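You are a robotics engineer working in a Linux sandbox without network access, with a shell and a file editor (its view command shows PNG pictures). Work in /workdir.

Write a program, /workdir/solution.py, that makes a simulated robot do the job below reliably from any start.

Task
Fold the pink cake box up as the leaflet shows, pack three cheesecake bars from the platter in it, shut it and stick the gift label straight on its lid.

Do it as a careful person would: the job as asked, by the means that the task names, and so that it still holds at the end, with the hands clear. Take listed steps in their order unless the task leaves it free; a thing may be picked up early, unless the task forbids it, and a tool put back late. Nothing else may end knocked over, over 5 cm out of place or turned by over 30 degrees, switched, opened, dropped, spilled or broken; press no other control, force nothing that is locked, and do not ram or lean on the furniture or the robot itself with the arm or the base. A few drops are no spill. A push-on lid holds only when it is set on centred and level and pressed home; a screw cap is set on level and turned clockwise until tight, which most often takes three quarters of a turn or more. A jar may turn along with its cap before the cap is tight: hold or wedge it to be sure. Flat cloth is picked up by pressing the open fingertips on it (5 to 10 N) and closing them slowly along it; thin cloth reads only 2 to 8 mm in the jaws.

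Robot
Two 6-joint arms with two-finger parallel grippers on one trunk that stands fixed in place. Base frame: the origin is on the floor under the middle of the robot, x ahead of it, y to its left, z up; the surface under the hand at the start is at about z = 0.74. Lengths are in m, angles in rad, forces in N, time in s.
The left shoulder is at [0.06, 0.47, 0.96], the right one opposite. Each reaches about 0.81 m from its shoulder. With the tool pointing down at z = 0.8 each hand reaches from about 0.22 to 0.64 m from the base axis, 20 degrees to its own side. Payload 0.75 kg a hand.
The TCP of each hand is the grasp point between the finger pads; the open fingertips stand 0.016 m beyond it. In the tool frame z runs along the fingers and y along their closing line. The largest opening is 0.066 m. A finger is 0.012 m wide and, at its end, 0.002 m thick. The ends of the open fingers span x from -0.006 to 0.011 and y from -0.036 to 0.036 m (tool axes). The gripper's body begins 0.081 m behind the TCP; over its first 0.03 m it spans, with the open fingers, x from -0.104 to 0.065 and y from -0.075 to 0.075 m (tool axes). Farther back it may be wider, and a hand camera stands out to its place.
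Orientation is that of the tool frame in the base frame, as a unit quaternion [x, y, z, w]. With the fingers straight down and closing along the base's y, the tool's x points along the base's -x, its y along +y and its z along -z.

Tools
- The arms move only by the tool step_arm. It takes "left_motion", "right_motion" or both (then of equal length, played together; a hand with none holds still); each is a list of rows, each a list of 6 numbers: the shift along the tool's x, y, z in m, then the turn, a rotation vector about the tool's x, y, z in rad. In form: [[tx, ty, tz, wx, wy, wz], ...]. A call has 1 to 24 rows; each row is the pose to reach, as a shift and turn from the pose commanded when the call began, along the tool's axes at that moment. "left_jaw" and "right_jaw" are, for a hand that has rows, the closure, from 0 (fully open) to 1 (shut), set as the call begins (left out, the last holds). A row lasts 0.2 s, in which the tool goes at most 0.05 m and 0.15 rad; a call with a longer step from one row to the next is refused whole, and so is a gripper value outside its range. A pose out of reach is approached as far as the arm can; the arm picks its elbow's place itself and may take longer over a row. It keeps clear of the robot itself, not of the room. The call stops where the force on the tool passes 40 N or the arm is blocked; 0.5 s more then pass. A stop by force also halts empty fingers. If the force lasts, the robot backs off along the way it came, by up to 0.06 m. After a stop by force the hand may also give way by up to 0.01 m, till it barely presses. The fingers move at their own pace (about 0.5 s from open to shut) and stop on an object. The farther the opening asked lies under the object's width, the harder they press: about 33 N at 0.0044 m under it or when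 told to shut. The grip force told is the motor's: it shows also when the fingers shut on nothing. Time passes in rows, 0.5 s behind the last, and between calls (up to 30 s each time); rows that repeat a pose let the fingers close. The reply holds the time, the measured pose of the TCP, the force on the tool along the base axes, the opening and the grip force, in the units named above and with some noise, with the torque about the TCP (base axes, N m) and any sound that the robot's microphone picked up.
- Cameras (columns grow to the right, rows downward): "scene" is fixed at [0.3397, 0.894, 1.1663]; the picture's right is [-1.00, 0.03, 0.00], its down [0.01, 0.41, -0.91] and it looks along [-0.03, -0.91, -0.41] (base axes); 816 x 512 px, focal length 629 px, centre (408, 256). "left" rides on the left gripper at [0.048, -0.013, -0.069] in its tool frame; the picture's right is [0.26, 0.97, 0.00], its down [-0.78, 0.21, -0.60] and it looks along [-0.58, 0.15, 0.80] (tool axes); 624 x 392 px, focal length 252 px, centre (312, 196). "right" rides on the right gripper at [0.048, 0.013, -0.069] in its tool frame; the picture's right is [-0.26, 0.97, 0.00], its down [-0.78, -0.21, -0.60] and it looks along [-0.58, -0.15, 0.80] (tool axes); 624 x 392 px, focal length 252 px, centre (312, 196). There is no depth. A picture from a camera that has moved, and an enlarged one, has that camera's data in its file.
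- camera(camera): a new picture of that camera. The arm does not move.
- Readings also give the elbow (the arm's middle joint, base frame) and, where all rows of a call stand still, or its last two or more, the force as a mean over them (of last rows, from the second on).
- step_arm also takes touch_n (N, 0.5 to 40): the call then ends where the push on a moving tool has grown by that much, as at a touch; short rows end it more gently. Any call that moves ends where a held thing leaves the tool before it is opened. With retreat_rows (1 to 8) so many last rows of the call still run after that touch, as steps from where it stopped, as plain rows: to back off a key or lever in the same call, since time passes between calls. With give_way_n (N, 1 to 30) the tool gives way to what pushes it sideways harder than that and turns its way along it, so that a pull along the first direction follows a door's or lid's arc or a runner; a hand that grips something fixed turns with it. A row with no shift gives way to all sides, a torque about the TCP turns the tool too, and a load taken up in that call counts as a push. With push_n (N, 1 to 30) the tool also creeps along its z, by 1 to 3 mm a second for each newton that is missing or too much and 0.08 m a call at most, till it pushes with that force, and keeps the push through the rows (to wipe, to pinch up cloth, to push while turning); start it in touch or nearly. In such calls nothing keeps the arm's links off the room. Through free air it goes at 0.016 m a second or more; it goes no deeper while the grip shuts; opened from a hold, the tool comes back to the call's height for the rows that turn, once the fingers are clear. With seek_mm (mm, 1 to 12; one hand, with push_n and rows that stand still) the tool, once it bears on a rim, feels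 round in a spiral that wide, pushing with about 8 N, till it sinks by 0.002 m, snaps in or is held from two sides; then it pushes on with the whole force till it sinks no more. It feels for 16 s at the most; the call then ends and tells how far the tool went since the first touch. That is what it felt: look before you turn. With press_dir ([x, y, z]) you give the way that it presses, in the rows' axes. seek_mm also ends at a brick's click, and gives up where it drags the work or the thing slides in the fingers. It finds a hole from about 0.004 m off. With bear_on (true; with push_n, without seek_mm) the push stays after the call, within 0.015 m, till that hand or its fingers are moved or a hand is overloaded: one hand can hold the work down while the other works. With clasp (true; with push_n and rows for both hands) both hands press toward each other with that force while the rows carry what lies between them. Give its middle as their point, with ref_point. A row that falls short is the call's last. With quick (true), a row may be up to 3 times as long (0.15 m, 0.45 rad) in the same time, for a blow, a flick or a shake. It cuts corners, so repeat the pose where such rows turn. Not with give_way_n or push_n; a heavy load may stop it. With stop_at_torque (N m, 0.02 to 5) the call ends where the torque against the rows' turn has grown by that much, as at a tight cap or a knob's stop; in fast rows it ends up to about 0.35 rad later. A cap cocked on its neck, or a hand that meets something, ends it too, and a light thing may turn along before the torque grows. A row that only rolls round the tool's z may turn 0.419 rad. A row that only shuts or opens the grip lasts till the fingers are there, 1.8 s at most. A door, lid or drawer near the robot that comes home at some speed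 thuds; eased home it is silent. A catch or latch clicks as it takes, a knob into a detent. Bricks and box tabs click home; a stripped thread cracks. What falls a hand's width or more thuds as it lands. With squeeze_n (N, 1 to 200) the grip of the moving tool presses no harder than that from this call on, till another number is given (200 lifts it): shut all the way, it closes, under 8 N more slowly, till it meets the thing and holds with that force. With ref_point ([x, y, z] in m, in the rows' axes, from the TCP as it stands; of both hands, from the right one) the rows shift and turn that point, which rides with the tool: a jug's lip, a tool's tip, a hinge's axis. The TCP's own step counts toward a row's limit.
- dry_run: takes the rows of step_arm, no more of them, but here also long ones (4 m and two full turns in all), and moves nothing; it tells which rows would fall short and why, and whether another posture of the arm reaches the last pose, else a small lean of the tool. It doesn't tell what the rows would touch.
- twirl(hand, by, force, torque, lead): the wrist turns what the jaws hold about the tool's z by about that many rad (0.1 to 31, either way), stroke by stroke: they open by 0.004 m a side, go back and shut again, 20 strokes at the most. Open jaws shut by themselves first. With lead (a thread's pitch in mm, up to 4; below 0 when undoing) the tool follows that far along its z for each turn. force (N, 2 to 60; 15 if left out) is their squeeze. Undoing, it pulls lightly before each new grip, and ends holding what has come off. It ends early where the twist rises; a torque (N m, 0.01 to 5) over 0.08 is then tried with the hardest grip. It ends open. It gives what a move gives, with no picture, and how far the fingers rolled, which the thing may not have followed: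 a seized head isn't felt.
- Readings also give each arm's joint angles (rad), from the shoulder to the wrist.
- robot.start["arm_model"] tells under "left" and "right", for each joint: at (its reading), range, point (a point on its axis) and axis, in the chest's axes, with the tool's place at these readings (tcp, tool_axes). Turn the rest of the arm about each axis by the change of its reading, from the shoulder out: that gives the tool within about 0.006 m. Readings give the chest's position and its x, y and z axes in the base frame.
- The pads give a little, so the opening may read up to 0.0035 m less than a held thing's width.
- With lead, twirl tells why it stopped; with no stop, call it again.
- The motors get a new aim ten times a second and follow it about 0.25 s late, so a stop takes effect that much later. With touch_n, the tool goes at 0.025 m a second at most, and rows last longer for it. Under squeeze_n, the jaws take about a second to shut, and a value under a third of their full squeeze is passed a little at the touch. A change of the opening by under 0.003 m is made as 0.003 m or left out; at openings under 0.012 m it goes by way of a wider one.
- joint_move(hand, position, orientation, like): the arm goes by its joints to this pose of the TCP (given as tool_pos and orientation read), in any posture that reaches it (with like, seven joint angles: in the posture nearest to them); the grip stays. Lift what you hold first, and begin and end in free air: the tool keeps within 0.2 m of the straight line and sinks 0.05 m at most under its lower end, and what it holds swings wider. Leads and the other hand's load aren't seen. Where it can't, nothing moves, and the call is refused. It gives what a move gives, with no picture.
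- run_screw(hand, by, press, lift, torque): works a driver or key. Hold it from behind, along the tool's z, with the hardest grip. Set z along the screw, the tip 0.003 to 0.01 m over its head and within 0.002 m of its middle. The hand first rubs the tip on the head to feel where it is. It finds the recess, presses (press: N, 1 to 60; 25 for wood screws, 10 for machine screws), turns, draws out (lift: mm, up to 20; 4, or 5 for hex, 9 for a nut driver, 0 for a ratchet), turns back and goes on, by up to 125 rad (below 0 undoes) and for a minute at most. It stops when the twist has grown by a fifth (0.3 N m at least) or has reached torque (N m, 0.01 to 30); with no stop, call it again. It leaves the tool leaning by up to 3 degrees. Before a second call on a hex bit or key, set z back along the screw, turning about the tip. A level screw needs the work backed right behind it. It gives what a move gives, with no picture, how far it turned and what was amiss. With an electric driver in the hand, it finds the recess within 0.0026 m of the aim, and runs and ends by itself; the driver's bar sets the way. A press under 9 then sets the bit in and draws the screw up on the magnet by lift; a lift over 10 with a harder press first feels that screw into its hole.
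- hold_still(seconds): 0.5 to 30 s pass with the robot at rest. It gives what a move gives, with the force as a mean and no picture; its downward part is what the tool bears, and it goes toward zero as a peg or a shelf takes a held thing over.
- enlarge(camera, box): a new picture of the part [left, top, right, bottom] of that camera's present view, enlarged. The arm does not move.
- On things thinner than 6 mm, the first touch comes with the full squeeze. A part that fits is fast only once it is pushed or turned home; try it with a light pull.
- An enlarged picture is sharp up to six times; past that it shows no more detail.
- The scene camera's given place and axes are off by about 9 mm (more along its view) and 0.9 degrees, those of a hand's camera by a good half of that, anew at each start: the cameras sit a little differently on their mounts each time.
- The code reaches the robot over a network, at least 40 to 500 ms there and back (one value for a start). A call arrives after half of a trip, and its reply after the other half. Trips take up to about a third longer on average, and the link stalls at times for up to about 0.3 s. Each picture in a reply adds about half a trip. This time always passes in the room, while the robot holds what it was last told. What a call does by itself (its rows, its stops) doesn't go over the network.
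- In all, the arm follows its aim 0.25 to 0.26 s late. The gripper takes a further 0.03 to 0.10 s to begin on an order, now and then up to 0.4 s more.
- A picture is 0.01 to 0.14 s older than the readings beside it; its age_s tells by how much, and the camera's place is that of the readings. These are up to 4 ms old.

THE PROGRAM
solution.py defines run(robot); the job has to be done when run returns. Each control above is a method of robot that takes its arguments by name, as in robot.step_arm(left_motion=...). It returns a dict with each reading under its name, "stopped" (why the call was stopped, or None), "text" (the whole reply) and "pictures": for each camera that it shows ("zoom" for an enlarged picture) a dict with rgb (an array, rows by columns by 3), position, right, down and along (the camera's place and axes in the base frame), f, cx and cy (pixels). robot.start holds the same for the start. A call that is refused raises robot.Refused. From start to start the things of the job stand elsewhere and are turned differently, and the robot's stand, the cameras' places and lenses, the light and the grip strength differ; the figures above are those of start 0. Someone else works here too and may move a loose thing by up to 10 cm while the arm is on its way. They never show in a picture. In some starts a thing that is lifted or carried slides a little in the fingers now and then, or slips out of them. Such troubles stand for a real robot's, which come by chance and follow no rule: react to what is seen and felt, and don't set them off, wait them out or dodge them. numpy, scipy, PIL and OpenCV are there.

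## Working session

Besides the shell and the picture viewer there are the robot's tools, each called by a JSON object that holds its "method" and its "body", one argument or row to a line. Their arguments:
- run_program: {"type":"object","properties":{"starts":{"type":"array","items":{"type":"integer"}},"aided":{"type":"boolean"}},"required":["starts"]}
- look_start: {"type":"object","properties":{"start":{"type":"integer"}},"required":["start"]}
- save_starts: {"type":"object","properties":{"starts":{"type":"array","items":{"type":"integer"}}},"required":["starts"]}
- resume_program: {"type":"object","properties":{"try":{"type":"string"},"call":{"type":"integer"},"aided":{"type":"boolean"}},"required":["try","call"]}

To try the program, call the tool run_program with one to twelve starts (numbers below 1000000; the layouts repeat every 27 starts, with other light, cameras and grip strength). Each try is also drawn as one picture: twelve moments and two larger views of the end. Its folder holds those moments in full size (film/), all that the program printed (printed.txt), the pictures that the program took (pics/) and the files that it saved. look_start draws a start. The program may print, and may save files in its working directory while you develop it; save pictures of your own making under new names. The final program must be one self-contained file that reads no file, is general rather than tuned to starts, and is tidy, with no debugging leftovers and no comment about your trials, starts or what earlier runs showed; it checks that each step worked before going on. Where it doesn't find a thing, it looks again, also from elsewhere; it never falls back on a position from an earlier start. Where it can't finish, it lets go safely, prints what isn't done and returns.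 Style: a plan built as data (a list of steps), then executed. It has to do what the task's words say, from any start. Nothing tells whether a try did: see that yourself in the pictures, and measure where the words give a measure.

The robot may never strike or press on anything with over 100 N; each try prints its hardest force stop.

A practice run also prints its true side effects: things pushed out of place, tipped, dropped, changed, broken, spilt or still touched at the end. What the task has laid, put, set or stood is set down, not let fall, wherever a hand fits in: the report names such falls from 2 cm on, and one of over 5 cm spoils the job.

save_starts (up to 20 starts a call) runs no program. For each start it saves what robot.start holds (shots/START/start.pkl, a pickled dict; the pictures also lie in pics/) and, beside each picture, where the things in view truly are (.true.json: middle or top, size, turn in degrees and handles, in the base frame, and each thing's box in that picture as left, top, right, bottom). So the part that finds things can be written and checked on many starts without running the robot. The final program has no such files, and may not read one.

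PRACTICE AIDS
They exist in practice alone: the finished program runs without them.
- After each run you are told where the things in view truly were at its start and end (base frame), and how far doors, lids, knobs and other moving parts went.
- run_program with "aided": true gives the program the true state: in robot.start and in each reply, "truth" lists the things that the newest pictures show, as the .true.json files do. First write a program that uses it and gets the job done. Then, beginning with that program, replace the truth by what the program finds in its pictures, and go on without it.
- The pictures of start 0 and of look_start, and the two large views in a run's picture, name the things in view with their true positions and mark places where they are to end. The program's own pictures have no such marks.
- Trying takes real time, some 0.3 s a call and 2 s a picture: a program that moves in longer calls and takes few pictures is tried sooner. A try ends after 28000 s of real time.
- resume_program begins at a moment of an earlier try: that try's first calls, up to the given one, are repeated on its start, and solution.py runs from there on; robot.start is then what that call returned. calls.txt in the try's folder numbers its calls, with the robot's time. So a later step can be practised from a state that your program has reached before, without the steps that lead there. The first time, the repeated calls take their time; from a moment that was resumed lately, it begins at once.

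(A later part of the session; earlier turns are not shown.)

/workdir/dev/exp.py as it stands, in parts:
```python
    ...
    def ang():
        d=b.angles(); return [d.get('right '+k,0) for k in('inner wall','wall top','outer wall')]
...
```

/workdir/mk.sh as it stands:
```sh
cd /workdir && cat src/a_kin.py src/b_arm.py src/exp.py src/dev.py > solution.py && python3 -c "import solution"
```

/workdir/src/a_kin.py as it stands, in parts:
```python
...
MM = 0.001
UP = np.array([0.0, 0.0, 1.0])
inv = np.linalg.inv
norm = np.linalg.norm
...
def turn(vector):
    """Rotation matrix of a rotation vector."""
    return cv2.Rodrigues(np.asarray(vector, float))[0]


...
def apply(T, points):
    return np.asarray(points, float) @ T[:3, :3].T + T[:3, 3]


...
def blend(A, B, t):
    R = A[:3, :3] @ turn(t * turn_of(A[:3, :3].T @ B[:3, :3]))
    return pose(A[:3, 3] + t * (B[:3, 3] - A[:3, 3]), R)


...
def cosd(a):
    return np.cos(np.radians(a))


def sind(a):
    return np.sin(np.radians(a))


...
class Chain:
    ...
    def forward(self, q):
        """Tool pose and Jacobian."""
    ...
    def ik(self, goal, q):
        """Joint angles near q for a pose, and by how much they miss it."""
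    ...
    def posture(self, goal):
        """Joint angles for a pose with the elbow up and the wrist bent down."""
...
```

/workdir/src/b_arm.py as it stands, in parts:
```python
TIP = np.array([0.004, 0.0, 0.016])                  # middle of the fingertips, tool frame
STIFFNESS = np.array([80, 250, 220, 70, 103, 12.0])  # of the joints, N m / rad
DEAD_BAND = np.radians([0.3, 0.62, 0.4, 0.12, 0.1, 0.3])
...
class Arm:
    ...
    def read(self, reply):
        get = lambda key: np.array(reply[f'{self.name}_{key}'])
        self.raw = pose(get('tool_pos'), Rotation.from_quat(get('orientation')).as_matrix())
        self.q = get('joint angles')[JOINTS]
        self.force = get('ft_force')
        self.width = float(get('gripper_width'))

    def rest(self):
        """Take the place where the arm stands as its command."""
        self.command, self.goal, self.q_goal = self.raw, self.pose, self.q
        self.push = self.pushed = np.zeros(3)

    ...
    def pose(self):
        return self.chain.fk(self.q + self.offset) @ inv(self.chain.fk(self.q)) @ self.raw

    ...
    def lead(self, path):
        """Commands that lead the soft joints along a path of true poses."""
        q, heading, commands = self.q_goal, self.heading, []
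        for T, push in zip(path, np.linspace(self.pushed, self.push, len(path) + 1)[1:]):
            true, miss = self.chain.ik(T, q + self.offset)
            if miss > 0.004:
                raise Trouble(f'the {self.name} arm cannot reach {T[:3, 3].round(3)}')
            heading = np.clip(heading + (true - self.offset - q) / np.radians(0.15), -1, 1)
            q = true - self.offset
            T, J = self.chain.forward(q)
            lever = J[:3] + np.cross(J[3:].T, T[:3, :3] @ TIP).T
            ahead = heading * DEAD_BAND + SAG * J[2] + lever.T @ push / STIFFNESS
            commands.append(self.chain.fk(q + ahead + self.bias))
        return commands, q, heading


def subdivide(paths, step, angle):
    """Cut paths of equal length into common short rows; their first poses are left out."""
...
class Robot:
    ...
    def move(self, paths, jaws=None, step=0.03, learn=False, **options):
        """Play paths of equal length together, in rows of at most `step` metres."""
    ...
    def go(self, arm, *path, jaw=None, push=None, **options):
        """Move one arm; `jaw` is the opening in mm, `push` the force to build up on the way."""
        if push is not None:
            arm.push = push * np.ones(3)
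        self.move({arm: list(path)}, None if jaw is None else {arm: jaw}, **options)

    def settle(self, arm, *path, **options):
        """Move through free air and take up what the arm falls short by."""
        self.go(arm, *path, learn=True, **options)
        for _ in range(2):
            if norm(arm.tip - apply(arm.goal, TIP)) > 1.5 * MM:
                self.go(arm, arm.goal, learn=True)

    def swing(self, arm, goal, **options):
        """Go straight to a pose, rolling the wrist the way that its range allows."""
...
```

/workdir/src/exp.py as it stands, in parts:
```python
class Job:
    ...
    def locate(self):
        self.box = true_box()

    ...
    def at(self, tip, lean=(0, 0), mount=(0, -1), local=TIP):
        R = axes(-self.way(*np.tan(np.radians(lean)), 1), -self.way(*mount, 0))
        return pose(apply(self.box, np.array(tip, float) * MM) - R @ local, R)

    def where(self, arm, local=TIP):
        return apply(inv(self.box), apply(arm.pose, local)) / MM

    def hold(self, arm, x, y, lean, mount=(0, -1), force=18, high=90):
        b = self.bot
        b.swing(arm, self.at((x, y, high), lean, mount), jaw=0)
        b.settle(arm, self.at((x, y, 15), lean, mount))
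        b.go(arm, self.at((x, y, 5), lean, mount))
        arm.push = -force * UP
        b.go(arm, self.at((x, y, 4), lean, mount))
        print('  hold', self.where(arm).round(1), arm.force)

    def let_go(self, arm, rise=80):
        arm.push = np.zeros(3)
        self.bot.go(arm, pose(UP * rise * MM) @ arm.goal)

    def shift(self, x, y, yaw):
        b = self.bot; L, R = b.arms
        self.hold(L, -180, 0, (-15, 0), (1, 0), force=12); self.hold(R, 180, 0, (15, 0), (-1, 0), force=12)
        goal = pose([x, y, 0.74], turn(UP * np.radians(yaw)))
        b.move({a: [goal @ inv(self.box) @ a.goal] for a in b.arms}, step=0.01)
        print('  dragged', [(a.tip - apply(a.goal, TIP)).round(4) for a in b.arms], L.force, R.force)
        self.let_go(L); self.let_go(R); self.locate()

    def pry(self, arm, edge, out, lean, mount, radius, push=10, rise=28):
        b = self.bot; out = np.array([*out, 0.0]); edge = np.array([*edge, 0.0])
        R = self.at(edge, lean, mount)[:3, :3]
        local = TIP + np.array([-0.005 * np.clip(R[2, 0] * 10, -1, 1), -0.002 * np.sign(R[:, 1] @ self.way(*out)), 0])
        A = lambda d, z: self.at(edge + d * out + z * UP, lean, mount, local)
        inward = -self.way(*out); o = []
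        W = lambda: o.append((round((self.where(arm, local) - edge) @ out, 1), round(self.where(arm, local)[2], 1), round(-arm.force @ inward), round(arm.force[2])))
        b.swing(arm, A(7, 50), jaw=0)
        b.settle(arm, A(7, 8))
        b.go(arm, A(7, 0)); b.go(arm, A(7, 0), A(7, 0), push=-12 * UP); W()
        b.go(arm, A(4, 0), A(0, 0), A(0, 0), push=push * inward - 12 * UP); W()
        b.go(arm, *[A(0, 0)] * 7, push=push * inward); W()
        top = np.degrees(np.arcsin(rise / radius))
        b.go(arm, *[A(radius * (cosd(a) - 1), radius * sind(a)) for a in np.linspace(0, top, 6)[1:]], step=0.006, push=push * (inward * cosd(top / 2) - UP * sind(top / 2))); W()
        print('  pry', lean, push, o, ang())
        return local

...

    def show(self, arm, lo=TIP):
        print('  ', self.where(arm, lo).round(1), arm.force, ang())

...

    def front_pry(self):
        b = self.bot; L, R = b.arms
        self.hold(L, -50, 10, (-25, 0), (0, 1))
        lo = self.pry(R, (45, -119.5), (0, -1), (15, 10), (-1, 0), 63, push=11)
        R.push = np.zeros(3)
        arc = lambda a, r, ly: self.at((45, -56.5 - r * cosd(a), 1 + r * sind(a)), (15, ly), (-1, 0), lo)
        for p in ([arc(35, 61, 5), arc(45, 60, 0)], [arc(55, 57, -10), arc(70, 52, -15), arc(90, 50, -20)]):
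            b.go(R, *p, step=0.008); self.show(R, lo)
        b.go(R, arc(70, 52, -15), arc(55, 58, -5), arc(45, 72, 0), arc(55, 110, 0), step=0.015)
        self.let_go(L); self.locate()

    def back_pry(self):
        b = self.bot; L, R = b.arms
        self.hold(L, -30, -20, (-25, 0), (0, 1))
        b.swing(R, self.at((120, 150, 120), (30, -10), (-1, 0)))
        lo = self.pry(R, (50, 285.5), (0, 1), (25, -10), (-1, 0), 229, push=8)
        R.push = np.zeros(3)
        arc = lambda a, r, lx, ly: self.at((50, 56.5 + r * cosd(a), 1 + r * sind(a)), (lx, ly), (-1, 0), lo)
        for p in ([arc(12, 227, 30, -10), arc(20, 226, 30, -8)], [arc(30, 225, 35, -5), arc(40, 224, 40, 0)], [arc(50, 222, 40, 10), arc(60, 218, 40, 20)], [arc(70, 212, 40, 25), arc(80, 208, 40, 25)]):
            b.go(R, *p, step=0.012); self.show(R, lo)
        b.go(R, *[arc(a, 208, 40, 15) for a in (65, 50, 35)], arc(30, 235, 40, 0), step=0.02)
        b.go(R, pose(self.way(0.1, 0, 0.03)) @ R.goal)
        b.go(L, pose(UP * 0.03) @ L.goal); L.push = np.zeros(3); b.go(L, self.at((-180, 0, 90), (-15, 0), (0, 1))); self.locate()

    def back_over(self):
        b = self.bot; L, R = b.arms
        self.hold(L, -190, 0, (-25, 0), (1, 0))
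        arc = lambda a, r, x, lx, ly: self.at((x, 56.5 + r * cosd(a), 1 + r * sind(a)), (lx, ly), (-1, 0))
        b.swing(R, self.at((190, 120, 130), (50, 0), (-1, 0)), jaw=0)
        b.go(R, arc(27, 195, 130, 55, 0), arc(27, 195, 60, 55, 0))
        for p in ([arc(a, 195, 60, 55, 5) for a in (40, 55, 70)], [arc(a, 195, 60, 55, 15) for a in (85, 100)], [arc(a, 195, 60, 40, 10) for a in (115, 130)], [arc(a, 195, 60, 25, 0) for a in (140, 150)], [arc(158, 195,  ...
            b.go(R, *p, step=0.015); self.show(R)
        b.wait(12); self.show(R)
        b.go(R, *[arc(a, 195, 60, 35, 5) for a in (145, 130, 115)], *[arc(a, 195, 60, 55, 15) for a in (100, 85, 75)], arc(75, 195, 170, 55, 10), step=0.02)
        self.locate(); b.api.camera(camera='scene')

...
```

View /tmp/m.png

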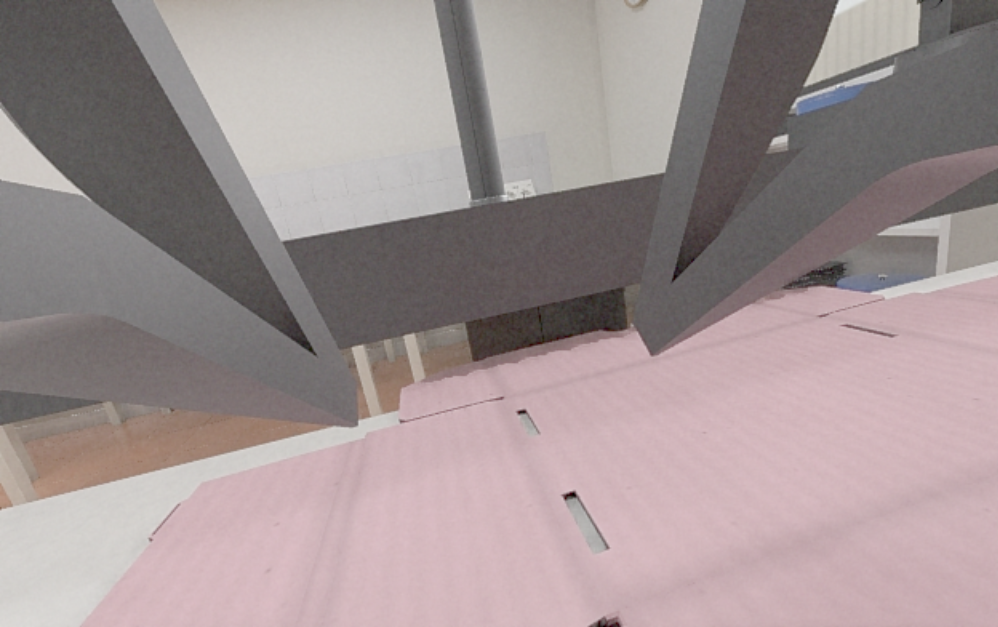

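```bash
cd /workdir && python3 - <<'EOF'
s=open('src/exp.py').read()
a=s.index("    def hold("); b=s.index("    def pry(")
s=s[:a]+'''    def hold(self, arm, x, y, lean, mount=(0, -1), force=18, high=90):
        b = self.bot
        b.swing(arm, self.at((x, y, high), lean, mount), jaw=0)
        b.settle(arm, self.at((x, y, 15), lean, mount))
        b.go(arm, self.at((x, y, 5), lean, mount))
        b.go(arm, arm.goal, arm.goal, push=-force * UP)
        if abs(arm.force[2] - force) > 3:
            b.go(arm, arm.goal, push=arm.push + (arm.force[2] - force) * UP)
        print('  hold', self.where(arm).round(1), arm.force)

    def let_go(self, arm, rise=80):
        self.bot.go(arm, arm.goal, push=0)
        self.bot.go(arm, pose(UP * rise * MM) @ arm.goal)

    def shift(self, x, y, yaw):
        b = self.bot; L, R = b.arms; force = 9
        self.hold(L, -180, 0, (-15, 0), (1, 0), force=force); self.hold(R, 180, 0, (15, 0), (-1, 0), force=force)
        goal = pose([x, y, 0.74], turn(UP * np.radians(yaw)))
        grips = {a: inv(self.box) @ a.goal for a in b.arms}
        n = int(max(norm(apply(goal @ g, TIP) - a.tip) for a, g in grips.items()) / 0.025) + 1
        for k in range(n):
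            B = blend(self.box, goal, (k + 1) / n)
            for a, g in grips.items():
                way = apply(B @ g, TIP) - apply(a.goal, TIP)
                a.push = 0.5 * force * way / max(norm(way), 0.005) + UP * (a.push[2] + 0.5 * (a.force[2] - force))
            b.move({a: [B @ g] for a, g in grips.items()}, step=0.008)
            print('  dragged', [((a.tip - apply(a.goal, TIP)) / MM).round(1) for a in b.arms], L.force, R.force)
        for a in b.arms: a.push = np.zeros(3)
        b.move({a: [pose(UP * 0.01) @ a.goal] for a in b.arms})
        b.move({a: [pose(UP * 0.07) @ a.goal] for a in b.arms}); self.locate()

'''+s[b:]
a=s.index("    def front_pry("); b=s.index("    def back_over(")
s=s[:a]+'''    def front_pry(self):
        b = self.bot; L, R = b.arms
        self.hold(L, -50, 10, (-25, 0), (0, 1))
        lo = self.pry(R, (45, -119.5), (0, -1), (15, 10), (-1, 0), 63, push=11)
        arc = lambda a, r, ly: self.at((45, -56.5 - r * cosd(a), 1 + r * sind(a)), (15, ly), (-1, 0), lo)
        for p, f in (([arc(35, 63, 5), arc(45, 62, 0)], (0, 6, -3)), ([arc(55, 58, -10), arc(70, 53, -15)], (0, 2, 0)), ([arc(90, 50, -20)], (0, 2, 0))):
            b.go(R, *p, step=0.008, push=self.way(*f)); self.show(R, lo)
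        b.go(R, arc(70, 52, -15), arc(55, 58, -5), arc(45, 72, 0), arc(55, 110, 0), step=0.015, push=0)
        self.let_go(L); self.locate()

    def back_pry(self):
        b = self.bot; L, R = b.arms
        self.hold(L, -30, -20, (-25, 0), (0, 1))
        b.swing(R, self.at((120, 150, 120), (30, -10), (-1, 0)))
        lo = self.pry(R, (50, 285.5), (0, 1), (25, -10), (-1, 0), 229, push=9)
        arc = lambda a, r, lx, ly: self.at((50, 56.5 + r * cosd(a), 1 + r * sind(a)), (lx, ly), (-1, 0), lo)
        for p, f in (([arc(12, 229, 30, -10), arc(20, 229, 30, -5)], (0, -6, -1)), ([arc(30, 228, 35, 0), arc(40, 227, 40, 5)], (0, -4, -1)), ([arc(50, 224, 40, 15), arc(60, 218, 40, 20)], (0, -2, 0)), ([arc(70, 212, 40, 25), arc(80, 208, 40, 25)], (0, -1, 0))):
            b.go(R, *p, step=0.012, push=self.way(*f)); self.show(R, lo)
        b.go(R, *[arc(a, 208, 40, 15) for a in (65, 50, 35)], arc(30, 235, 40, 0), step=0.02, push=0)
        b.go(R, pose(self.way(0.1, 0, 0.03)) @ R.goal)
        self.let_go(L, 30); b.go(L, self.at((-180, 0, 90), (-15, 0), (0, 1))); self.locate()

'''+s[b:]
s=s[:s.index("PLAN =")]+"PLAN = [('setup',), ('under',), ('shift', 0.29, 0.0, -97), ('back_pry',), ('shift', 0.36, 0.0, -90), ('front_pry',), ('back_over',), ('front_over',)]\n"
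open('src/exp.py','w').write(s)
EOF
sh mk.sh
```

```text
(no output)
```

{"method": "resume_program", "body": {
  "try": "runs/023_start5",
  "call": 25,
  "aided": true
}}

```text
start 5: the program crashed; ended at 153 s after 76 calls; force stops 0; side effects: cakebox left inner is still touched; picture: runs/025_start5/film.png
truly, at the start (base frame, m): pink cake box middle [0.286, 0.003, 0.741], turned -90.0 degrees; cheesecake bar middle [0.465, 0.371, 0.758], turned 20.0 degrees; pink cake box inside top [0.29, 0.003, 0.743], turned -90.0 degrees; cheesecake bar middle [0.493, 0.299, 0.758], turned 25.0 degrees; cheesecake bar middle [0.436, 0.444, 0.758], turned 24.0 degrees; gift label middle [0.562, -0.331, 0.815], turned -124.0 degrees; platter middle [0.465, 0.371, 0.743], turned 22.0 degrees; pink cake box right outer wall middle [0.287, -0.122, 0.741], turned to -0.0 degrees (shut 90.0, open 0.0); pink cake box right wall top middle [0.287, -0.157, 0.741], turned to 0.0 degrees (shut 90.0, open 0.0); pink cake box right front ear middle [0.2, -0.112, 0.741], turned to -0.0 degrees (shut 90.0, open 0.0); pink cake box front wall middle [0.199, 0.003, 0.741], turned to -0.0 degrees (shut 90.0, open 0.0); pink cake box right back ear middle [0.373, -0.111, 0.741], turned to 0.0 degrees (shut 90.0, open 0.0); pink cake box back wall middle [0.374, 0.004, 0.741], turned to -0.0 degrees (shut 90.0, open 0.0); pink cake box right inner wall middle [0.287, -0.191, 0.741], turned to 0.0 degrees (shut 90.0, open 0.0); pink cake box right lid wing middle [0.462, -0.101, 0.741], turned to 0.0 degrees (shut 90.0, open 0.0); pink cake box left outer wall middle [0.286, 0.128, 0.741], turned to -0.0 degrees (shut 90.0, open 0.0)
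truly, at the end (base frame, m): pink cake box middle [0.368, -0.003, 0.742], turned -85.0 degrees; cheesecake bar middle [0.465, 0.371, 0.758], turned 20.0 degrees; pink cake box inside top [0.372, -0.003, 0.743], turned -85.0 degrees; cheesecake bar middle [0.493, 0.299, 0.758], turned 25.0 degrees; cheesecake bar middle [0.436, 0.444, 0.758], turned 24.0 degrees; gift label middle [0.562, -0.331, 0.815], turned -124.0 degrees; pink cake box left inner wall middle [0.352, 0.19, 0.741], turned to 0.2 degrees (shut 90.0, open 0.0); pink cake box left wall top middle [0.355, 0.156, 0.741], turned to -0.1 degrees (shut 90.0, open 0.0); pink cake box left outer wall middle [0.358, 0.122, 0.741], turned to -0.0 degrees (shut 90.0, open 0.0); pink cake box left front ear middle [0.273, 0.104, 0.742], turned to 0.1 degrees (shut 90.0, open 0.0); pink cake box left back ear middle [0.445, 0.119, 0.742], turned to 0.2 degrees (shut 90.0, open 0.0); pink cake box right back ear middle [0.464, -0.11, 0.742], turned to 0.3 degrees (shut 90.0, open 0.0); pink cake box right lid wing middle [0.552, -0.093, 0.742], turned to 0.1 degrees (shut 90.0, open 0.0); pink cake box right inner wall middle [0.385, -0.196, 0.742], turned to 0.1 degrees (shut 90.0, open 0.0); pink cake box right wall top middle [0.382, -0.162, 0.742], turned to -0.1 degrees (shut 90.0, open 0.0); pink cake box left lid wing middle [0.534, 0.116, 0.742], turned to 0.0 degrees (shut 90.0, open 0.0)
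truly, parts that move: pink cake box right outer wall turns from 90 (shut) to 0 (open) degrees: -0 at the start, -0 to 0.2 on the way, 0.2 at the end; pink cake box right wall top turns from 90 (shut) to 0 (open) degrees: 0 at the start, -0.2 to 0 on the way, -0.1 at the end; pink cake box right front ear turns from 90 (shut) to 0 (open) degrees: -0 at the start, -0 to 0.4 on the way, 0.4 at the end; pink cake box front wall turns from 90 (shut) to 0 (open) degrees: -0 at the start, -0 to 0.1 on the way, 0 at the end; pink cake box right back ear turns from 90 (shut) to 0 (open) degrees: 0 at the start, 0 to 0.3 on the way, 0.3 at the end; pink cake box back wall turns from 90 (shut) to 0 (open) degrees: -0 at the start, -0 to 8.7 on the way, 0 at the end; pink cake box right inner wall turns from 90 (shut) to 0 (open) degrees: 0 at the start, 0 to 0.2 on the way, 0.1 at the end; pink cake box right lid wing turns from 90 (shut) to 0 (open) degrees: 0 at the start, 0 to 0.1 on the way, 0.1 at the end
resume /workdir/ck/41.30_0.3137_0.2701.pkl /workdir/ck/41.30_0.3138_0.2704.pkl
  hold [-30.1 -21.2   5.4] [ 0.7  2.9 17.1]
  pry (25, -10) 9 [(6.7, 0.6, -5, 16), (3.7, 1.1, 12, 10), (2.2, 1.3, 12, 1), (-1.6, 19.4, 12, -1)] BW=2 L=4 TF=2
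   [ 54.7 271.7  71.8] [ 5.1 -2.   0.3] BW=9 L=11 TF=4
   [ 42.5 215.5 137.5] [ 4.1  2.5 -1. ] 
   [ 47.3 158.5 183. ] [ 4.2  2.1 -1.1] 
   [ 49.4  89.5 200.8] [ 3.1  2.  -1. ] 
== call 52 t=83 next 4:shift |  | ([0.288, -0.003, 0.741], -96.0, 0)
  hold [-180.5    0.7    4.8] [ 0.9 -1.3  6.6]
  hold [179.9  -2.6   4.5] [-0.3  1.8 12.2]
  dragged [array([ 7.6,  3.3, -0.2]), array([ 1.1, -0.4, -0.1])] [-2.5 -0.1  3.1] [-5.5 -0.1 10. ]
  dragged [array([ 5.2,  2.4, -0.6]), array([ 0.7, -2.1, -0.3])] [-6.   1.4  9. ] [-4.5  0.   9.6]
  dragged [array([ 5.4,  2.6, -0.7]), array([ 2.2, -2.8, -0.2])] [-4.9  0.6  9.6] [-5.9 -1.3  9.6]
  dragged [array([ 4.6,  3. , -0.5]), array([ 2.2, -3. ,  0.1])] [-2.8  0.3  7.1] [-5.  -1.6  8.3]
== call 73 t=110 next 5:front_pry |  | ([0.36, -0.002, 0.742], -89.0, 0)
  hold [-51.3   9.1   4.2] [-1.6  3.7 18. ]
  pry (15, 10) 11 [(7.6, 0.2, 0, 15), (7.3, 0.3, 16, 19), (-12.7, 2.8, 7, 3), (-36.9, 31.9, 1, -2)] 
   [ 50.5 -82.8  46.5] [ 1.1  1.9 -0.9] 
   [ 47.9 -66.9  52.7] [ 1.2  1.5 -0.8] 
   [ 47.8 -49.7  54.6] [-0.5 -1.1  1.1] 
== call 95 t=142 next 6:back_over |  | ([0.368, -0.002, 0.742], -85.0, 0)
  hold [-189.8    0.9    5.2] [-0.6  1.2 19.4]
Traceback (most recent call last):
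  File "solution.py", line 457, in run
    getattr(job, name)(*args)
    ~~~~~~~~~~~~~~~~~~^^^^^^^
  File "solution.py", line 384, in back_over
    b.go(R, arc(27, 195, 130, 55, 0), arc(27, 195, 60, 55, 0))
    ~~~~^^^^^^^^^^^^^^^^^^^^^^^^^^^^^^^^^^^^^^^^^^^^^^^^^^^^^^
  File "solution.py", line 239, in go
    self.move({arm: list(path)}, None if jaw is None else {arm: jaw}, **options)
    ~~~~~~~~~^^^^^^^^^^^^^^^^^^^^^^^^^^^^^^^^^^^^^^^^^^^^^^^^^^^^^^^^^^^^^^^^^^^
  File "solution.py", line 214, in move
    plans = {arm: arm.lead(path) for arm, path in paths.items()}
                  ~~~~~~~~^^^^^^
  File "solution.py", line 163, in lead
    raise Trouble(f'the {self.name} arm cannot reach {T[:3, 3].round(3)}')
<run_path>.Trouble: the right arm cannot reach [ 0.608 -0.099  0.842]
```

```bash
cd /workdir && python3 - <<'EOF'
s=open('src/exp.py').read()
a=s.index("    def pry("); b=s.index("    def show(")
s=s[:a]+'''    def pry(self, arm, edge, out, lean, mount, radius, push=10, top=50):
        b = self.bot; out = np.array([*out, 0.0]); edge = np.array([*edge, 0.0])
        holder = b.left if arm is b.right else b.right
        R = self.at(edge, lean, mount)[:3, :3]
        local = TIP + np.array([-0.005 * np.clip(R[2, 0] * 10, -1, 1), -0.002 * np.sign(R[:, 1] @ self.way(*out)), 0])
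        A = lambda d, z: self.at(edge + d * out + z * UP, lean, mount, local)
        inward = -self.way(*out); o = []
        W = lambda: o.append((round((self.where(arm, local) - edge) @ out, 1), round(self.where(arm, local)[2], 1), round(-arm.force @ inward), round(arm.force[2])))
        b.swing(arm, A(7, 50), jaw=0)
        b.settle(arm, A(7, 8))
        b.go(arm, A(7, 0)); b.go(arm, A(7, 0), A(7, 0), push=-12 * UP); W()
        gap = (self.where(arm, local) - edge) @ out
        before, weight = holder.tip, holder.push
        b.go(holder, pose(-inward * (gap + 5) * MM) @ holder.goal, push=weight + 9 * UP - 4.5 * inward, step=0.003)
        moved = (before - holder.tip) @ inward; F = holder.force
        self.box = pose(-inward * gap * MM) @ self.box
        holder.push = weight - 3 * inward; arm.push = push * inward - 12 * UP
        b.move({holder: [pose(inward * 5 * MM) @ holder.goal] * 2, arm: [A(0, 0)] * 2}); W()
        b.go(arm, *[A(0, 0)] * 3, push=push * inward); W()
        b.go(arm, *[A(radius * (cosd(a) - 1), radius * sind(a)) for a in np.linspace(0, top, 8)[1:]], step=0.008, push=0.7 * push * (inward * cosd(top * .7) - UP * sind(top * .7))); W()
        print('  pry', lean, push, 'moved %.1f' % (moved / MM), F, o, ang())
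        return local

    def tuck(self, top=50):
        b = self.bot; L, R = b.arms
        self.hold(R, 20, 200, (25, -20), (0, 1))
        b.swing(L, self.at((-150, 220, 100), (-25, -10), (1, 0)))
        b.api.camera(camera='left')
        lo = self.pry(L, (-45, 285.5), (0, 1), (-20, -10), (-1, 0), 56.4, top=top)
        b.go(L, pose(self.way(0, 0.012, 0)) @ L.goal, push=0)
        b.go(L, self.at((-140, 250, 70), (-30, -10), (-1, 0))); print(ang())
        self.let_go(R); self.locate()

    def flap(self, side):
        b = self.bot; L, R = b.arms; arm, other = (R, L) if side > 0 else (L, R)
        b.swing(arm, self.at((side * 220, 0, 100), (0, 0), (0, 1)))
        self.hold(other, -side * 50, 0, (-side * 20, 0), (0, 1))
        b.api.camera(camera=arm.name)
        self.pry(arm, (side * 224, 0), (side, 0), (-side * 10, 0), (0, 1), 64, top=60)
        b.go(arm, pose(self.way(side * 0.025, 0, 0)) @ arm.goal, push=0)
        b.go(arm, pose(UP * 0.05) @ arm.goal); print(ang())
        self.let_go(other); self.locate()

    def front(self):
        b = self.bot; L, R = b.arms
        b.swing(R, self.at((200, 0, 100), (0, 0), (0, 1)))
        self.hold(L, -40, 15, (-25, 0), (0, 1))
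        self.pry(R, (45, -119.5), (0, -1), (10, 10), (-1, 0), 63, push=11, top=55)
        b.go(R, pose(self.way(0, -0.02, 0)) @ R.goal, push=0)
        b.go(R, pose(UP * 0.05) @ R.goal); print(ang())
        self.let_go(L); self.locate()

'''+s[b:]
s=s[:s.index("PLAN =")]+"PLAN = [('setup',), ('under',), ('shift', 0.29, 0.0, -80), ('tuck',), ('shift', 0.36, 0.0, -90), ('front',), ('flap', 1), ('flap', -1)]\n"
open('src/exp.py','w').write(s)
EOF
sh mk.sh; cat > chk.py <<'EOF'
"""dry check of the plan's reach with a perfect robot"""
import pickle,numpy as np,sys,solution as S
from scipy.spatial.transform import Rotation
st=pickle.load(open('shots/5/start.pkl','rb'))
class Fake:
    start=st
    def __init__(s): s.r=dict(st); s.r['text']=''; s.last=s.r
    def camera(s,**k): return {}
    def enlarge(s,**k): return {}
api=Fake(); job=S.Job(api); bot=job.bot
def move(paths,jaws=None,step=0.03,learn=False,**o):
    paths=S.subdivide({a:[a.goal,*p] for a,p in paths.items()},0.03,0.13)
    for a,p in paths.items():
        q=a.q_goal; lo=9
        for T in p:
            q,e=a.chain.ik(T,q); lo=min(lo,abs(q[4]))
            tip=S.apply(T,S.TIP)
            if e>0.002: print('   UNREACH',a.name,sys._getframe(2).f_lineno,tip.round(3),round(e,3),q.round(2)); q=a.chain.posture(p[-1])[0]; break
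        if lo<0.3: print('   SINGULAR',a.name,sys._getframe(2).f_lineno,lo)
        a.q=a.q_goal=q; a.raw=a.goal=a.command=p[-1]; a.force=-a.push
bot.move=move; bot.sync=lambda a:None; bot.wait=lambda s:None
box=[S.pose([0.286,0.003,0.74],S.turn(S.UP*np.radians(-90)))]; S.true_box=lambda:box[0]
import builtins
S.print=lambda *a,**k:None
for name,*args in S.PLAN:
    print(name,args)
    if name=='setup': job.locate(); continue
    if name=='shift': box[0]=S.pose([args[0],args[1],0.74],S.turn(S.UP*np.radians(args[2])))
    try: getattr(job,name)(*args)
    except S.Trouble as e: print('   TROUBLE',e); job.locate()
EOF
python3 chk.py
```

```text
setup []
under []
shift [0.29, 0.0, -80]
   SINGULAR left 29 0.291462654290645
tuck []
shift [0.36, 0.0, -90]
   SINGULAR left 288 0.2914622277814137
   SINGULAR left 289 0.2914622277814137
front []
flap [1]
flap [-1]
```

```bash
cd /workdir && sed -i "s/self.hold(L, -180, 0, (-15, 0), (1, 0), force=force); self.hold(R, 180, 0, (15, 0), (-1, 0), force=force)/self.hold(L, -180, 0, (0, 0), (1, 0), force=force); self.hold(R, 180, 0, (0, 0), (-1, 0), force=force)/" src/exp.py && sh mk.sh
```

```text
(no output)
```

{"method": "resume_program", "body": {
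  "try": "runs/023_start5",
  "call": 9,
  "aided": true
}}

```text
start 5: the program ran to its end; ended at 199 s after 130 calls; force stops 0; side effects: none; picture: runs/026_start5/film.png
truly, at the start (base frame, m): pink cake box middle [0.286, 0.003, 0.741], turned -90.0 degrees; cheesecake bar middle [0.465, 0.371, 0.758], turned 20.0 degrees; pink cake box inside top [0.29, 0.003, 0.743], turned -90.0 degrees; cheesecake bar middle [0.493, 0.299, 0.758], turned 25.0 degrees; cheesecake bar middle [0.436, 0.444, 0.758], turned 24.0 degrees; gift label middle [0.562, -0.331, 0.815], turned -124.0 degrees; platter middle [0.465, 0.371, 0.743], turned 22.0 degrees; pink cake box right outer wall middle [0.287, -0.122, 0.741], turned to -0.0 degrees (shut 90.0, open 0.0); pink cake box right wall top middle [0.287, -0.157, 0.741], turned to 0.0 degrees (shut 90.0, open 0.0); pink cake box right front ear middle [0.2, -0.112, 0.741], turned to -0.0 degrees (shut 90.0, open 0.0); pink cake box front wall middle [0.199, 0.003, 0.741], turned to -0.0 degrees (shut 90.0, open 0.0); pink cake box right back ear middle [0.373, -0.111, 0.741], turned to 0.0 degrees (shut 90.0, open 0.0); pink cake box back wall middle [0.374, 0.004, 0.741], turned to -0.0 degrees (shut 90.0, open 0.0); pink cake box right inner wall middle [0.287, -0.191, 0.741], turned to 0.0 degrees (shut 90.0, open 0.0); pink cake box right lid wing middle [0.462, -0.101, 0.741], turned to 0.0 degrees (shut 90.0, open 0.0); pink cake box left outer wall middle [0.286, 0.128, 0.741], turned to -0.0 degrees (shut 90.0, open 0.0)
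truly, at the end (base frame, m): pink cake box middle [0.365, -0.002, 0.741], turned -85.0 degrees; pink cake box inside top [0.369, -0.001, 0.743], turned -85.0 degrees; cheesecake bar middle [0.493, 0.299, 0.758], turned 25.0 degrees; cheesecake bar middle [0.436, 0.444, 0.758], turned 24.0 degrees; gift label middle [0.562, -0.331, 0.815], turned -124.0 degrees; pink cake box right outer wall middle [0.375, -0.126, 0.742], turned to 0.2 degrees (shut 90.0, open 0.0); pink cake box left inner wall middle [0.35, 0.192, 0.746], turned to -0.1 degrees (shut 90.0, open 0.0); pink cake box back wall middle [0.453, 0.006, 0.742], turned to 0.0 degrees (shut 90.0, open 0.0); pink cake box left wall top middle [0.352, 0.158, 0.742], turned to 6.8 degrees (shut 90.0, open 0.0); pink cake box right back ear middle [0.461, -0.109, 0.742], turned to 0.1 degrees (shut 90.0, open 0.0); pink cake box front wall middle [0.278, -0.009, 0.742], turned to 0.1 degrees (shut 90.0, open 0.0); pink cake box right wall top middle [0.378, -0.161, 0.742], turned to -0.2 degrees (shut 90.0, open 0.0); pink cake box right front ear middle [0.288, -0.123, 0.742], turned to 0.0 degrees (shut 90.0, open 0.0); pink cake box left outer wall middle [0.355, 0.123, 0.742], turned to 0.0 degrees (shut 90.0, open 0.0); pink cake box right inner wall middle [0.381, -0.195, 0.742], turned to -0.2 degrees (shut 90.0, open 0.0); pink cake box left back ear middle [0.442, 0.12, 0.742], turned to 0.3 degrees (shut 90.0, open 0.0)
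truly, parts that move: pink cake box right outer wall turns from 90 (shut) to 0 (open) degrees: -0 at the start, -0 to 0.7 on the way, 0.2 at the end; pink cake box right wall top turns from 90 (shut) to 0 (open) degrees: 0 at the start, -0.6 to 0 on the way, -0.2 at the end; pink cake box right front ear turns from 90 (shut) to 0 (open) degrees: -0 at the start, -0 to 0.1 on the way, 0 at the end; pink cake box front wall turns from 90 (shut) to 0 (open) degrees: -0 at the start, -0 to 0.1 on the way, 0.1 at the end; pink cake box right back ear turns from 90 (shut) to 0 (open) degrees: 0 at the start, 0 to 0.1 on the way, 0.1 at the end; pink cake box back wall turns from 90 (shut) to 0 (open) degrees: -0 at the start, -0 to 0.1 on the way, 0 at the end; pink cake box right inner wall turns from 90 (shut) to 0 (open) degrees: 0 at the start, -0.5 to 0.3 on the way, -0.2 at the end; pink cake box right lid wing turns from 90 (shut) to 0 (open) degrees: 0 at the start, 0 to 0.1 on the way, 0.1 at the end
resume /workdir/ck/19.00_0.3956_0.2888.pkl /workdir/ck/19.00_0.3958_0.2888.pkl
  hold [-182.    -2.6    4.3] [ 0.8 -2.   7.7]
  hold [181.2  -0.5   3.6] [-0.3  0.2  7.8]
  dragged [array([-3.6,  2.7, -0.8]), array([ 4.7, -1.1, -1.3])] [ 2.2 -1.5  1.4] [-2.2  0.6  3.8]
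  dragged [array([-1.7,  3.8, -0.9]), array([ 3.2, -1.2, -1.5])] [ 3.6 -0.4  6.5] [-3.9 -2.8  6. ]
== call 28 t=44 next 3:tuck |  | ([0.289, 0.002, 0.742], -81.0, 0)
  hold [ 18.2 203.1   5.3] [-0.2  1.8 16.5]
  pry (-20, -10) 10 moved 6.5 [-9.3 -4.5 11. ] [(6.9, 0.2, -1, 14), (-0.2, 0.7, 9, 15), (-1.1, 0.7, 6, 5), (-42.2, 26.8, 3, -2)] 

== call 52 t=80 next 4:shift |  | ([0.292, -0.004, 0.742], -80.0, 0)
  hold [-183.9   -1.5    4.2] [-0.4 -1.1  9.3]
  hold [180.3  -1.    3.6] [0.2 0.7 8.8]
  dragged [array([ 3.4,  4.1, -1.2]), array([ 1.8, -1.6, -1.4])] [-3.3 -0.2  7.3] [-2.8  0.2  6.4]
  dragged [array([ 2.2,  4.1, -1. ]), array([ 2.8, -2. , -1.3])] [-5.   0.7  8. ] [-3.9  0.   6.7]
  dragged [array([ 0.6,  4.9, -1.4]), array([ 2.1, -1.8, -1.6])] [-4.1  0.2  8.2] [-4.5 -0.3  8.9]
  dragged [array([ 1.5,  5.7, -1.3]), array([ 0.8, -1.5, -1.5])] [-3.6  0.1  8. ] [-5.4 -1.9 10.8]
  dragged [array([ 0.9,  5.7, -1.3]), array([ 1.6, -1.5, -1.4])] [-5.1  1.9 11.2] [-6.1 -0.8 10.8]
== call 73 t=111 next 5:front |  | ([0.359, -0.001, 0.741], -89.0, 0)
  hold [-40.5  14.6   4.3] [-0.7  3.  21. ]
  pry (10, 10) 11 moved 10.1 [6.3 0.5 5.9] [(6.2, 0.4, -2, 14), (-0.2, 0.4, 12, 15), (-7.9, 0.3, 7, 1), (-45.3, 50.9, 1, -1)] 

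== call 93 t=142 next 6:flap |  | ([0.359, -0.004, 0.742], -85.0, 0)
  hold [-50.2  -2.4   4.4] [-2.9  2.4 18.8]
  pry (-10, 0) 10 moved 17.8 [-1.7  2.1  0.8] [(8.5, 0.3, 1, 18), (-0.2, 0.4, 10, 15), (-8.0, 1.0, 6, 0), (-42.4, 54.8, 1, -1)] 

== call 115 t=170 next 7:flap |  | ([0.364, -0.002, 0.741], -85.0, 0)
  hold [49.1 -0.7  3.7] [-0.2  0.8 17.4]
  pry (10, 0) 10 moved 9.7 [-3.  -6.5  7.5] [(7.0, 0.4, 1, 19), (-0.0, 0.5, 10, 18), (-4.4, 0.7, 6, 0), (-41.8, 57.8, 1, 0)] LWT=7
LWT=7
== call 139 t=199 next 8:end | LWT=7 | ([0.365, -0.002, 0.741], -85.0, 0)
```

```bash
cd /workdir && python3 - <<'EOF'
s=open('src/b_arm.py').read()
s=s.replace("""        self.force = get('ft_force')
""","""        J, lever = self.levers(self.q)
        torques = J.T @ np.r_[get('ft_force'), get('ft_torque')]
        trust = 1 / (STIFFNESS * DEAD_BAND + 0.1)
        self.force = np.linalg.lstsq(lever.T * trust[:, None], torques * trust, rcond=None)[0]
""")
s=s.replace('''    def rest(self):''','''    def levers(self, q):
        """Jacobians of the tool and of the fingertips."""
        T, J = self.chain.forward(q)
        return J, J[:3] + np.cross(J[3:].T, T[:3, :3] @ TIP).T

    def rest(self):''')
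s=s.replace("""            T, J = self.chain.forward(q)
            lever = J[:3] + np.cross(J[3:].T, T[:3, :3] @ TIP).T
            ahead""","""            J, lever = self.levers(q)
            ahead""")
open('src/b_arm.py','w').write(s)
s=open('src/exp.py').read()
a=s.index("    def pry("); b=s.index("    def tuck(")
s=s[:a]+'''    def pry(self, arm, edge, out, lean, mount, radius, push=12, top=50):
        b = self.bot; out = np.array([*out, 0.0]); edge = np.array([*edge, 0.0])
        holder = b.left if arm is b.right else b.right
        R = self.at(edge, lean, mount)[:3, :3]
        local = TIP + np.array([-0.005 * np.clip(R[2, 0] * 10, -1, 1), -0.002 * np.sign(R[:, 1] @ self.way(*out)), 0])
        A = lambda d, z: self.at(edge + d * out + z * UP, lean, mount, local)
        inward = -self.way(*out); o = []; h0 = holder.tip
        gap = lambda: (self.where(arm, local) - edge) @ out
        W = lambda: o.append(f'[{gap():.1f} {self.where(arm, local)[2]:.1f} F{-arm.force @ inward:.0f},{arm.force[2]:.0f} | {(h0 - holder.tip) @ inward / MM:.1f} F{holder.force @ inward:.0f},{holder.force[2]:.0f}]')
        b.swing(arm, A(7, 50), jaw=0)
        b.settle(arm, A(7, 8))
        b.go(arm, A(7, 0)); b.go(arm, A(7, 0), A(7, 0), push=-12 * UP); W()
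        weight = holder.push
        b.go(holder, pose(-inward * (gap() + 2) * MM) @ holder.goal, push=weight - 8 * inward, step=0.003); W()
        d = gap()
        holder.push = weight - push * inward; arm.push = push * inward - 12 * UP
        b.move({holder: [holder.goal] * 2, arm: [A(d, 0)] * 2}); W()
        b.go(arm, *[A(d, 0)] * 3, push=push * inward - 2 * UP); W()
        d = gap()
        b.go(arm, A(d, 0)); W()
        b.go(arm, *[A(d + radius * (cosd(a) - 1), radius * sind(a)) for a in np.linspace(0, 20, 4)[1:]], step=0.008, push=push * (inward * cosd(15) - UP * sind(15))); W(); o.append(ang())
        b.go(arm, *[A(d + radius * (cosd(a) - 1), radius * sind(a)) for a in np.linspace(20, 35, 3)[1:]], step=0.008, push=0.8 * push * (inward * cosd(25) - UP * sind(25))); W(); o.append(ang())
        b.go(arm, *[A(d + radius * (cosd(a) - 1), radius * sind(a)) for a in np.linspace(35, top, 3)[1:]], step=0.008, push=0.6 * push * (inward * cosd(30) - UP * sind(30))); W()
        print('  pry', lean, push, *o, ang())
        holder.push = weight
        b.move({holder: [holder.goal]})
        return local

'''+s[b:]
s=s.replace("push=11, top=55","push=13, top=55")
open('src/exp.py','w').write(s)
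EOF
sh mk.sh
```

```text
(no output)
```

{"method": "resume_program", "body": {
  "try": "runs/026_start5",
  "call": 28,
  "aided": true
}}

```text
start 5: the program crashed; ended at 131 s after 58 calls; force stops 0; side effects: cakebox is still touched; picture: runs/027_start5/film.png
truly, at the start (base frame, m): pink cake box middle [0.286, 0.003, 0.741], turned -90.0 degrees; cheesecake bar middle [0.465, 0.371, 0.758], turned 20.0 degrees; pink cake box inside top [0.29, 0.003, 0.743], turned -90.0 degrees; cheesecake bar middle [0.493, 0.299, 0.758], turned 25.0 degrees; cheesecake bar middle [0.436, 0.444, 0.758], turned 24.0 degrees; gift label middle [0.562, -0.331, 0.815], turned -124.0 degrees; platter middle [0.465, 0.371, 0.743], turned 22.0 degrees; pink cake box right outer wall middle [0.287, -0.122, 0.741], turned to -0.0 degrees (shut 90.0, open 0.0); pink cake box right wall top middle [0.287, -0.157, 0.741], turned to 0.0 degrees (shut 90.0, open 0.0); pink cake box right front ear middle [0.2, -0.112, 0.741], turned to -0.0 degrees (shut 90.0, open 0.0); pink cake box front wall middle [0.199, 0.003, 0.741], turned to -0.0 degrees (shut 90.0, open 0.0); pink cake box right back ear middle [0.373, -0.111, 0.741], turned to 0.0 degrees (shut 90.0, open 0.0); pink cake box back wall middle [0.374, 0.004, 0.741], turned to -0.0 degrees (shut 90.0, open 0.0); pink cake box right inner wall middle [0.287, -0.191, 0.741], turned to 0.0 degrees (shut 90.0, open 0.0); pink cake box right lid wing middle [0.462, -0.101, 0.741], turned to 0.0 degrees (shut 90.0, open 0.0); pink cake box left outer wall middle [0.286, 0.128, 0.741], turned to -0.0 degrees (shut 90.0, open 0.0)
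truly, at the end (base frame, m): pink cake box middle [0.354, -0.005, 0.741], turned -87.0 degrees; cheesecake bar middle [0.465, 0.371, 0.758], turned 20.0 degrees; pink cake box inside top [0.358, -0.005, 0.743], turned -87.0 degrees; cheesecake bar middle [0.493, 0.299, 0.758], turned 25.0 degrees; gift label middle [0.562, -0.331, 0.815], turned -124.0 degrees; pink cake box front wall middle [0.266, -0.01, 0.742], turned to 0.0 degrees (shut 90.0, open 0.0); pink cake box left outer wall middle [0.347, 0.12, 0.742], turned to 0.0 degrees (shut 90.0, open 0.0); pink cake box right front ear middle [0.273, -0.125, 0.742], turned to 0.0 degrees (shut 90.0, open 0.0); pink cake box back wall middle [0.442, -0.001, 0.741], turned to 0.0 degrees (shut 90.0, open 0.0); pink cake box left back ear middle [0.434, 0.114, 0.742], turned to 0.1 degrees (shut 90.0, open 0.0); pink cake box left wall top middle [0.345, 0.154, 0.742], turned to -0.1 degrees (shut 90.0, open 0.0); pink cake box left front ear middle [0.261, 0.105, 0.742], turned to 0.0 degrees (shut 90.0, open 0.0); pink cake box left inner wall middle [0.343, 0.189, 0.742], turned to 0.1 degrees (shut 90.0, open 0.0); pink cake box right outer wall middle [0.361, -0.13, 0.742], turned to 0.0 degrees (shut 90.0, open 0.0); pink cake box lid middle [0.528, 0.004, 0.742], turned to -0.0 degrees (shut 90.0, open 0.0); pink cake box left lid wing middle [0.523, 0.109, 0.742], turned to 0.2 degrees (shut 90.0, open 0.0)
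truly, parts that move: pink cake box right outer wall turns from 90 (shut) to 0 (open) degrees: -0 at the start, -0 to 0.1 on the way, 0 at the end; pink cake box right wall top turns from 90 (shut) to 0 (open) degrees: 0 at the start, -0.3 to 0 on the way, -0.2 at the end; pink cake box right front ear turns from 90 (shut) to 0 (open) degrees: -0 at the start, -0 to -0 on the way, 0 at the end; pink cake box front wall turns from 90 (shut) to 0 (open) degrees: -0 at the start, -0 to -0 on the way, 0 at the end; pink cake box right back ear turns from 90 (shut) to 0 (open) degrees: 0 at the start, 0 to 0.2 on the way, 0.2 at the end; pink cake box back wall turns from 90 (shut) to 0 (open) degrees: -0 at the start, -0 to -0 on the way, 0 at the end; pink cake box right inner wall turns from 90 (shut) to 0 (open) degrees: 0 at the start, 0 to 0.3 on the way, 0.2 at the end; pink cake box right lid wing turns from 90 (shut) to 0 (open) degrees: 0 at the start, 0 to 0.2 on the way, 0.2 at the end
3240.pkl
  hold [ 19.5 202.2   5.2] [-2.08250084 -2.18839718 19.16510059]
  pry (-20, -10) 12 [6.6 0.3 F-3,16 | 0.3 F1,19] [6.7 0.2 F-3,15 | 5.7 F11,21] [6.7 0.6 F7,19 | 7.7 F12,18] [6.6 0.6 F9,10 | 8.5 F12,18] [6.6 0.6 F10,9 | 8.4 F12,18] [-32.5 3.5 F4,1 | 14.7 F6,14]  [-37.8 12.5 F3,-3 | 17.1 F5,13]  [-39.8 26.0 F2,-2 | 17.3 F6,14] 

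== call 55 t=82 next 4:shift |  | ([0.303, -0.008, 0.742], -79.0, 0)
  hold [-180.9   -1.7    4.2] [-0.76055227  1.56349589  8.48759078]
  hold [179.4  -3.    3.5] [1.15727001 0.68732707 8.08200226]
  dragged [array([ 7.9,  2.5, -0.7]), array([ 1. , -2.5, -1.4])] [-1.18969317  1.40591015  0.61322999] [-1.71268548  0.44957872  4.52468819]
  dragged [array([ 3.3,  0.8, -1.1]), array([ 0.9, -2.7, -1.5])] [-4.28070214  1.84754739  6.19512918] [-3.93777823 -1.52553898  7.77934329]
  dragged [array([-0.2, -0.7, -1.6]), array([ 0.4, -3.2, -1.5])] [-6.82013265  2.54617019 12.05487631] [-3.64590289 -2.32974251  7.43844998]
  dragged [array([ 2.3, -0.8, -1.6]), array([ 0.5, -3.3, -1.5])] [-5.22520203  1.18007138 10.33305214] [-2.39308026 -3.06238065 10.02361615]
== call 75 t=112 next 5:front |  | ([0.353, -0.005, 0.741], -87.0, 0)
  hold [-40.6  12.8   4.2] [-1.01733563  0.43347193 20.84633738]
   TEXT 86 step_arm ["right hand out of reach, approached as far as the arm can: row 2 (row 2: the arm would meet the robot's body; short by 0.005 m and 0.017 rad)"]
Traceback (most recent call last):
  File "solution.py", line 487, in run
    getattr(job, name)(*args)
    ~~~~~~~~~~~~~~~~~~^^^^^^^
  File "solution.py", line 374, in front
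    self.pry(R, (45, -119.5), (0, -1), (10, 10), (-1, 0), 63, push=13, top=55)
    ~~~~~~~~^^^^^^^^^^^^^^^^^^^^^^^^^^^^^^^^^^^^^^^^^^^^^^^^^^^^^^^^^^^^^^^^^^
  File "solution.py", line 333, in pry
    b.go(arm, A(7, 0)); b.go(arm, A(7, 0), A(7, 0), push=-12 * UP); W()
                        ~~~~^^^^^^^^^^^^^^^^^^^^^^^^^^^^^^^^^^^^^^
  File "solution.py", line 246, in go
    self.move({arm: list(path)}, None if jaw is None else {arm: jaw}, **options)
    ~~~~~~~~~^^^^^^^^^^^^^^^^^^^^^^^^^^^^^^^^^^^^^^^^^^^^^^^^^^^^^^^^^^^^^^^^^^^
  File "solution.py", line 234, in move
    raise Trouble(f'a move fell short: {reply["stopped"] or "out of reach"}')
<run_path>.Trouble: a move fell short: out of reach
```

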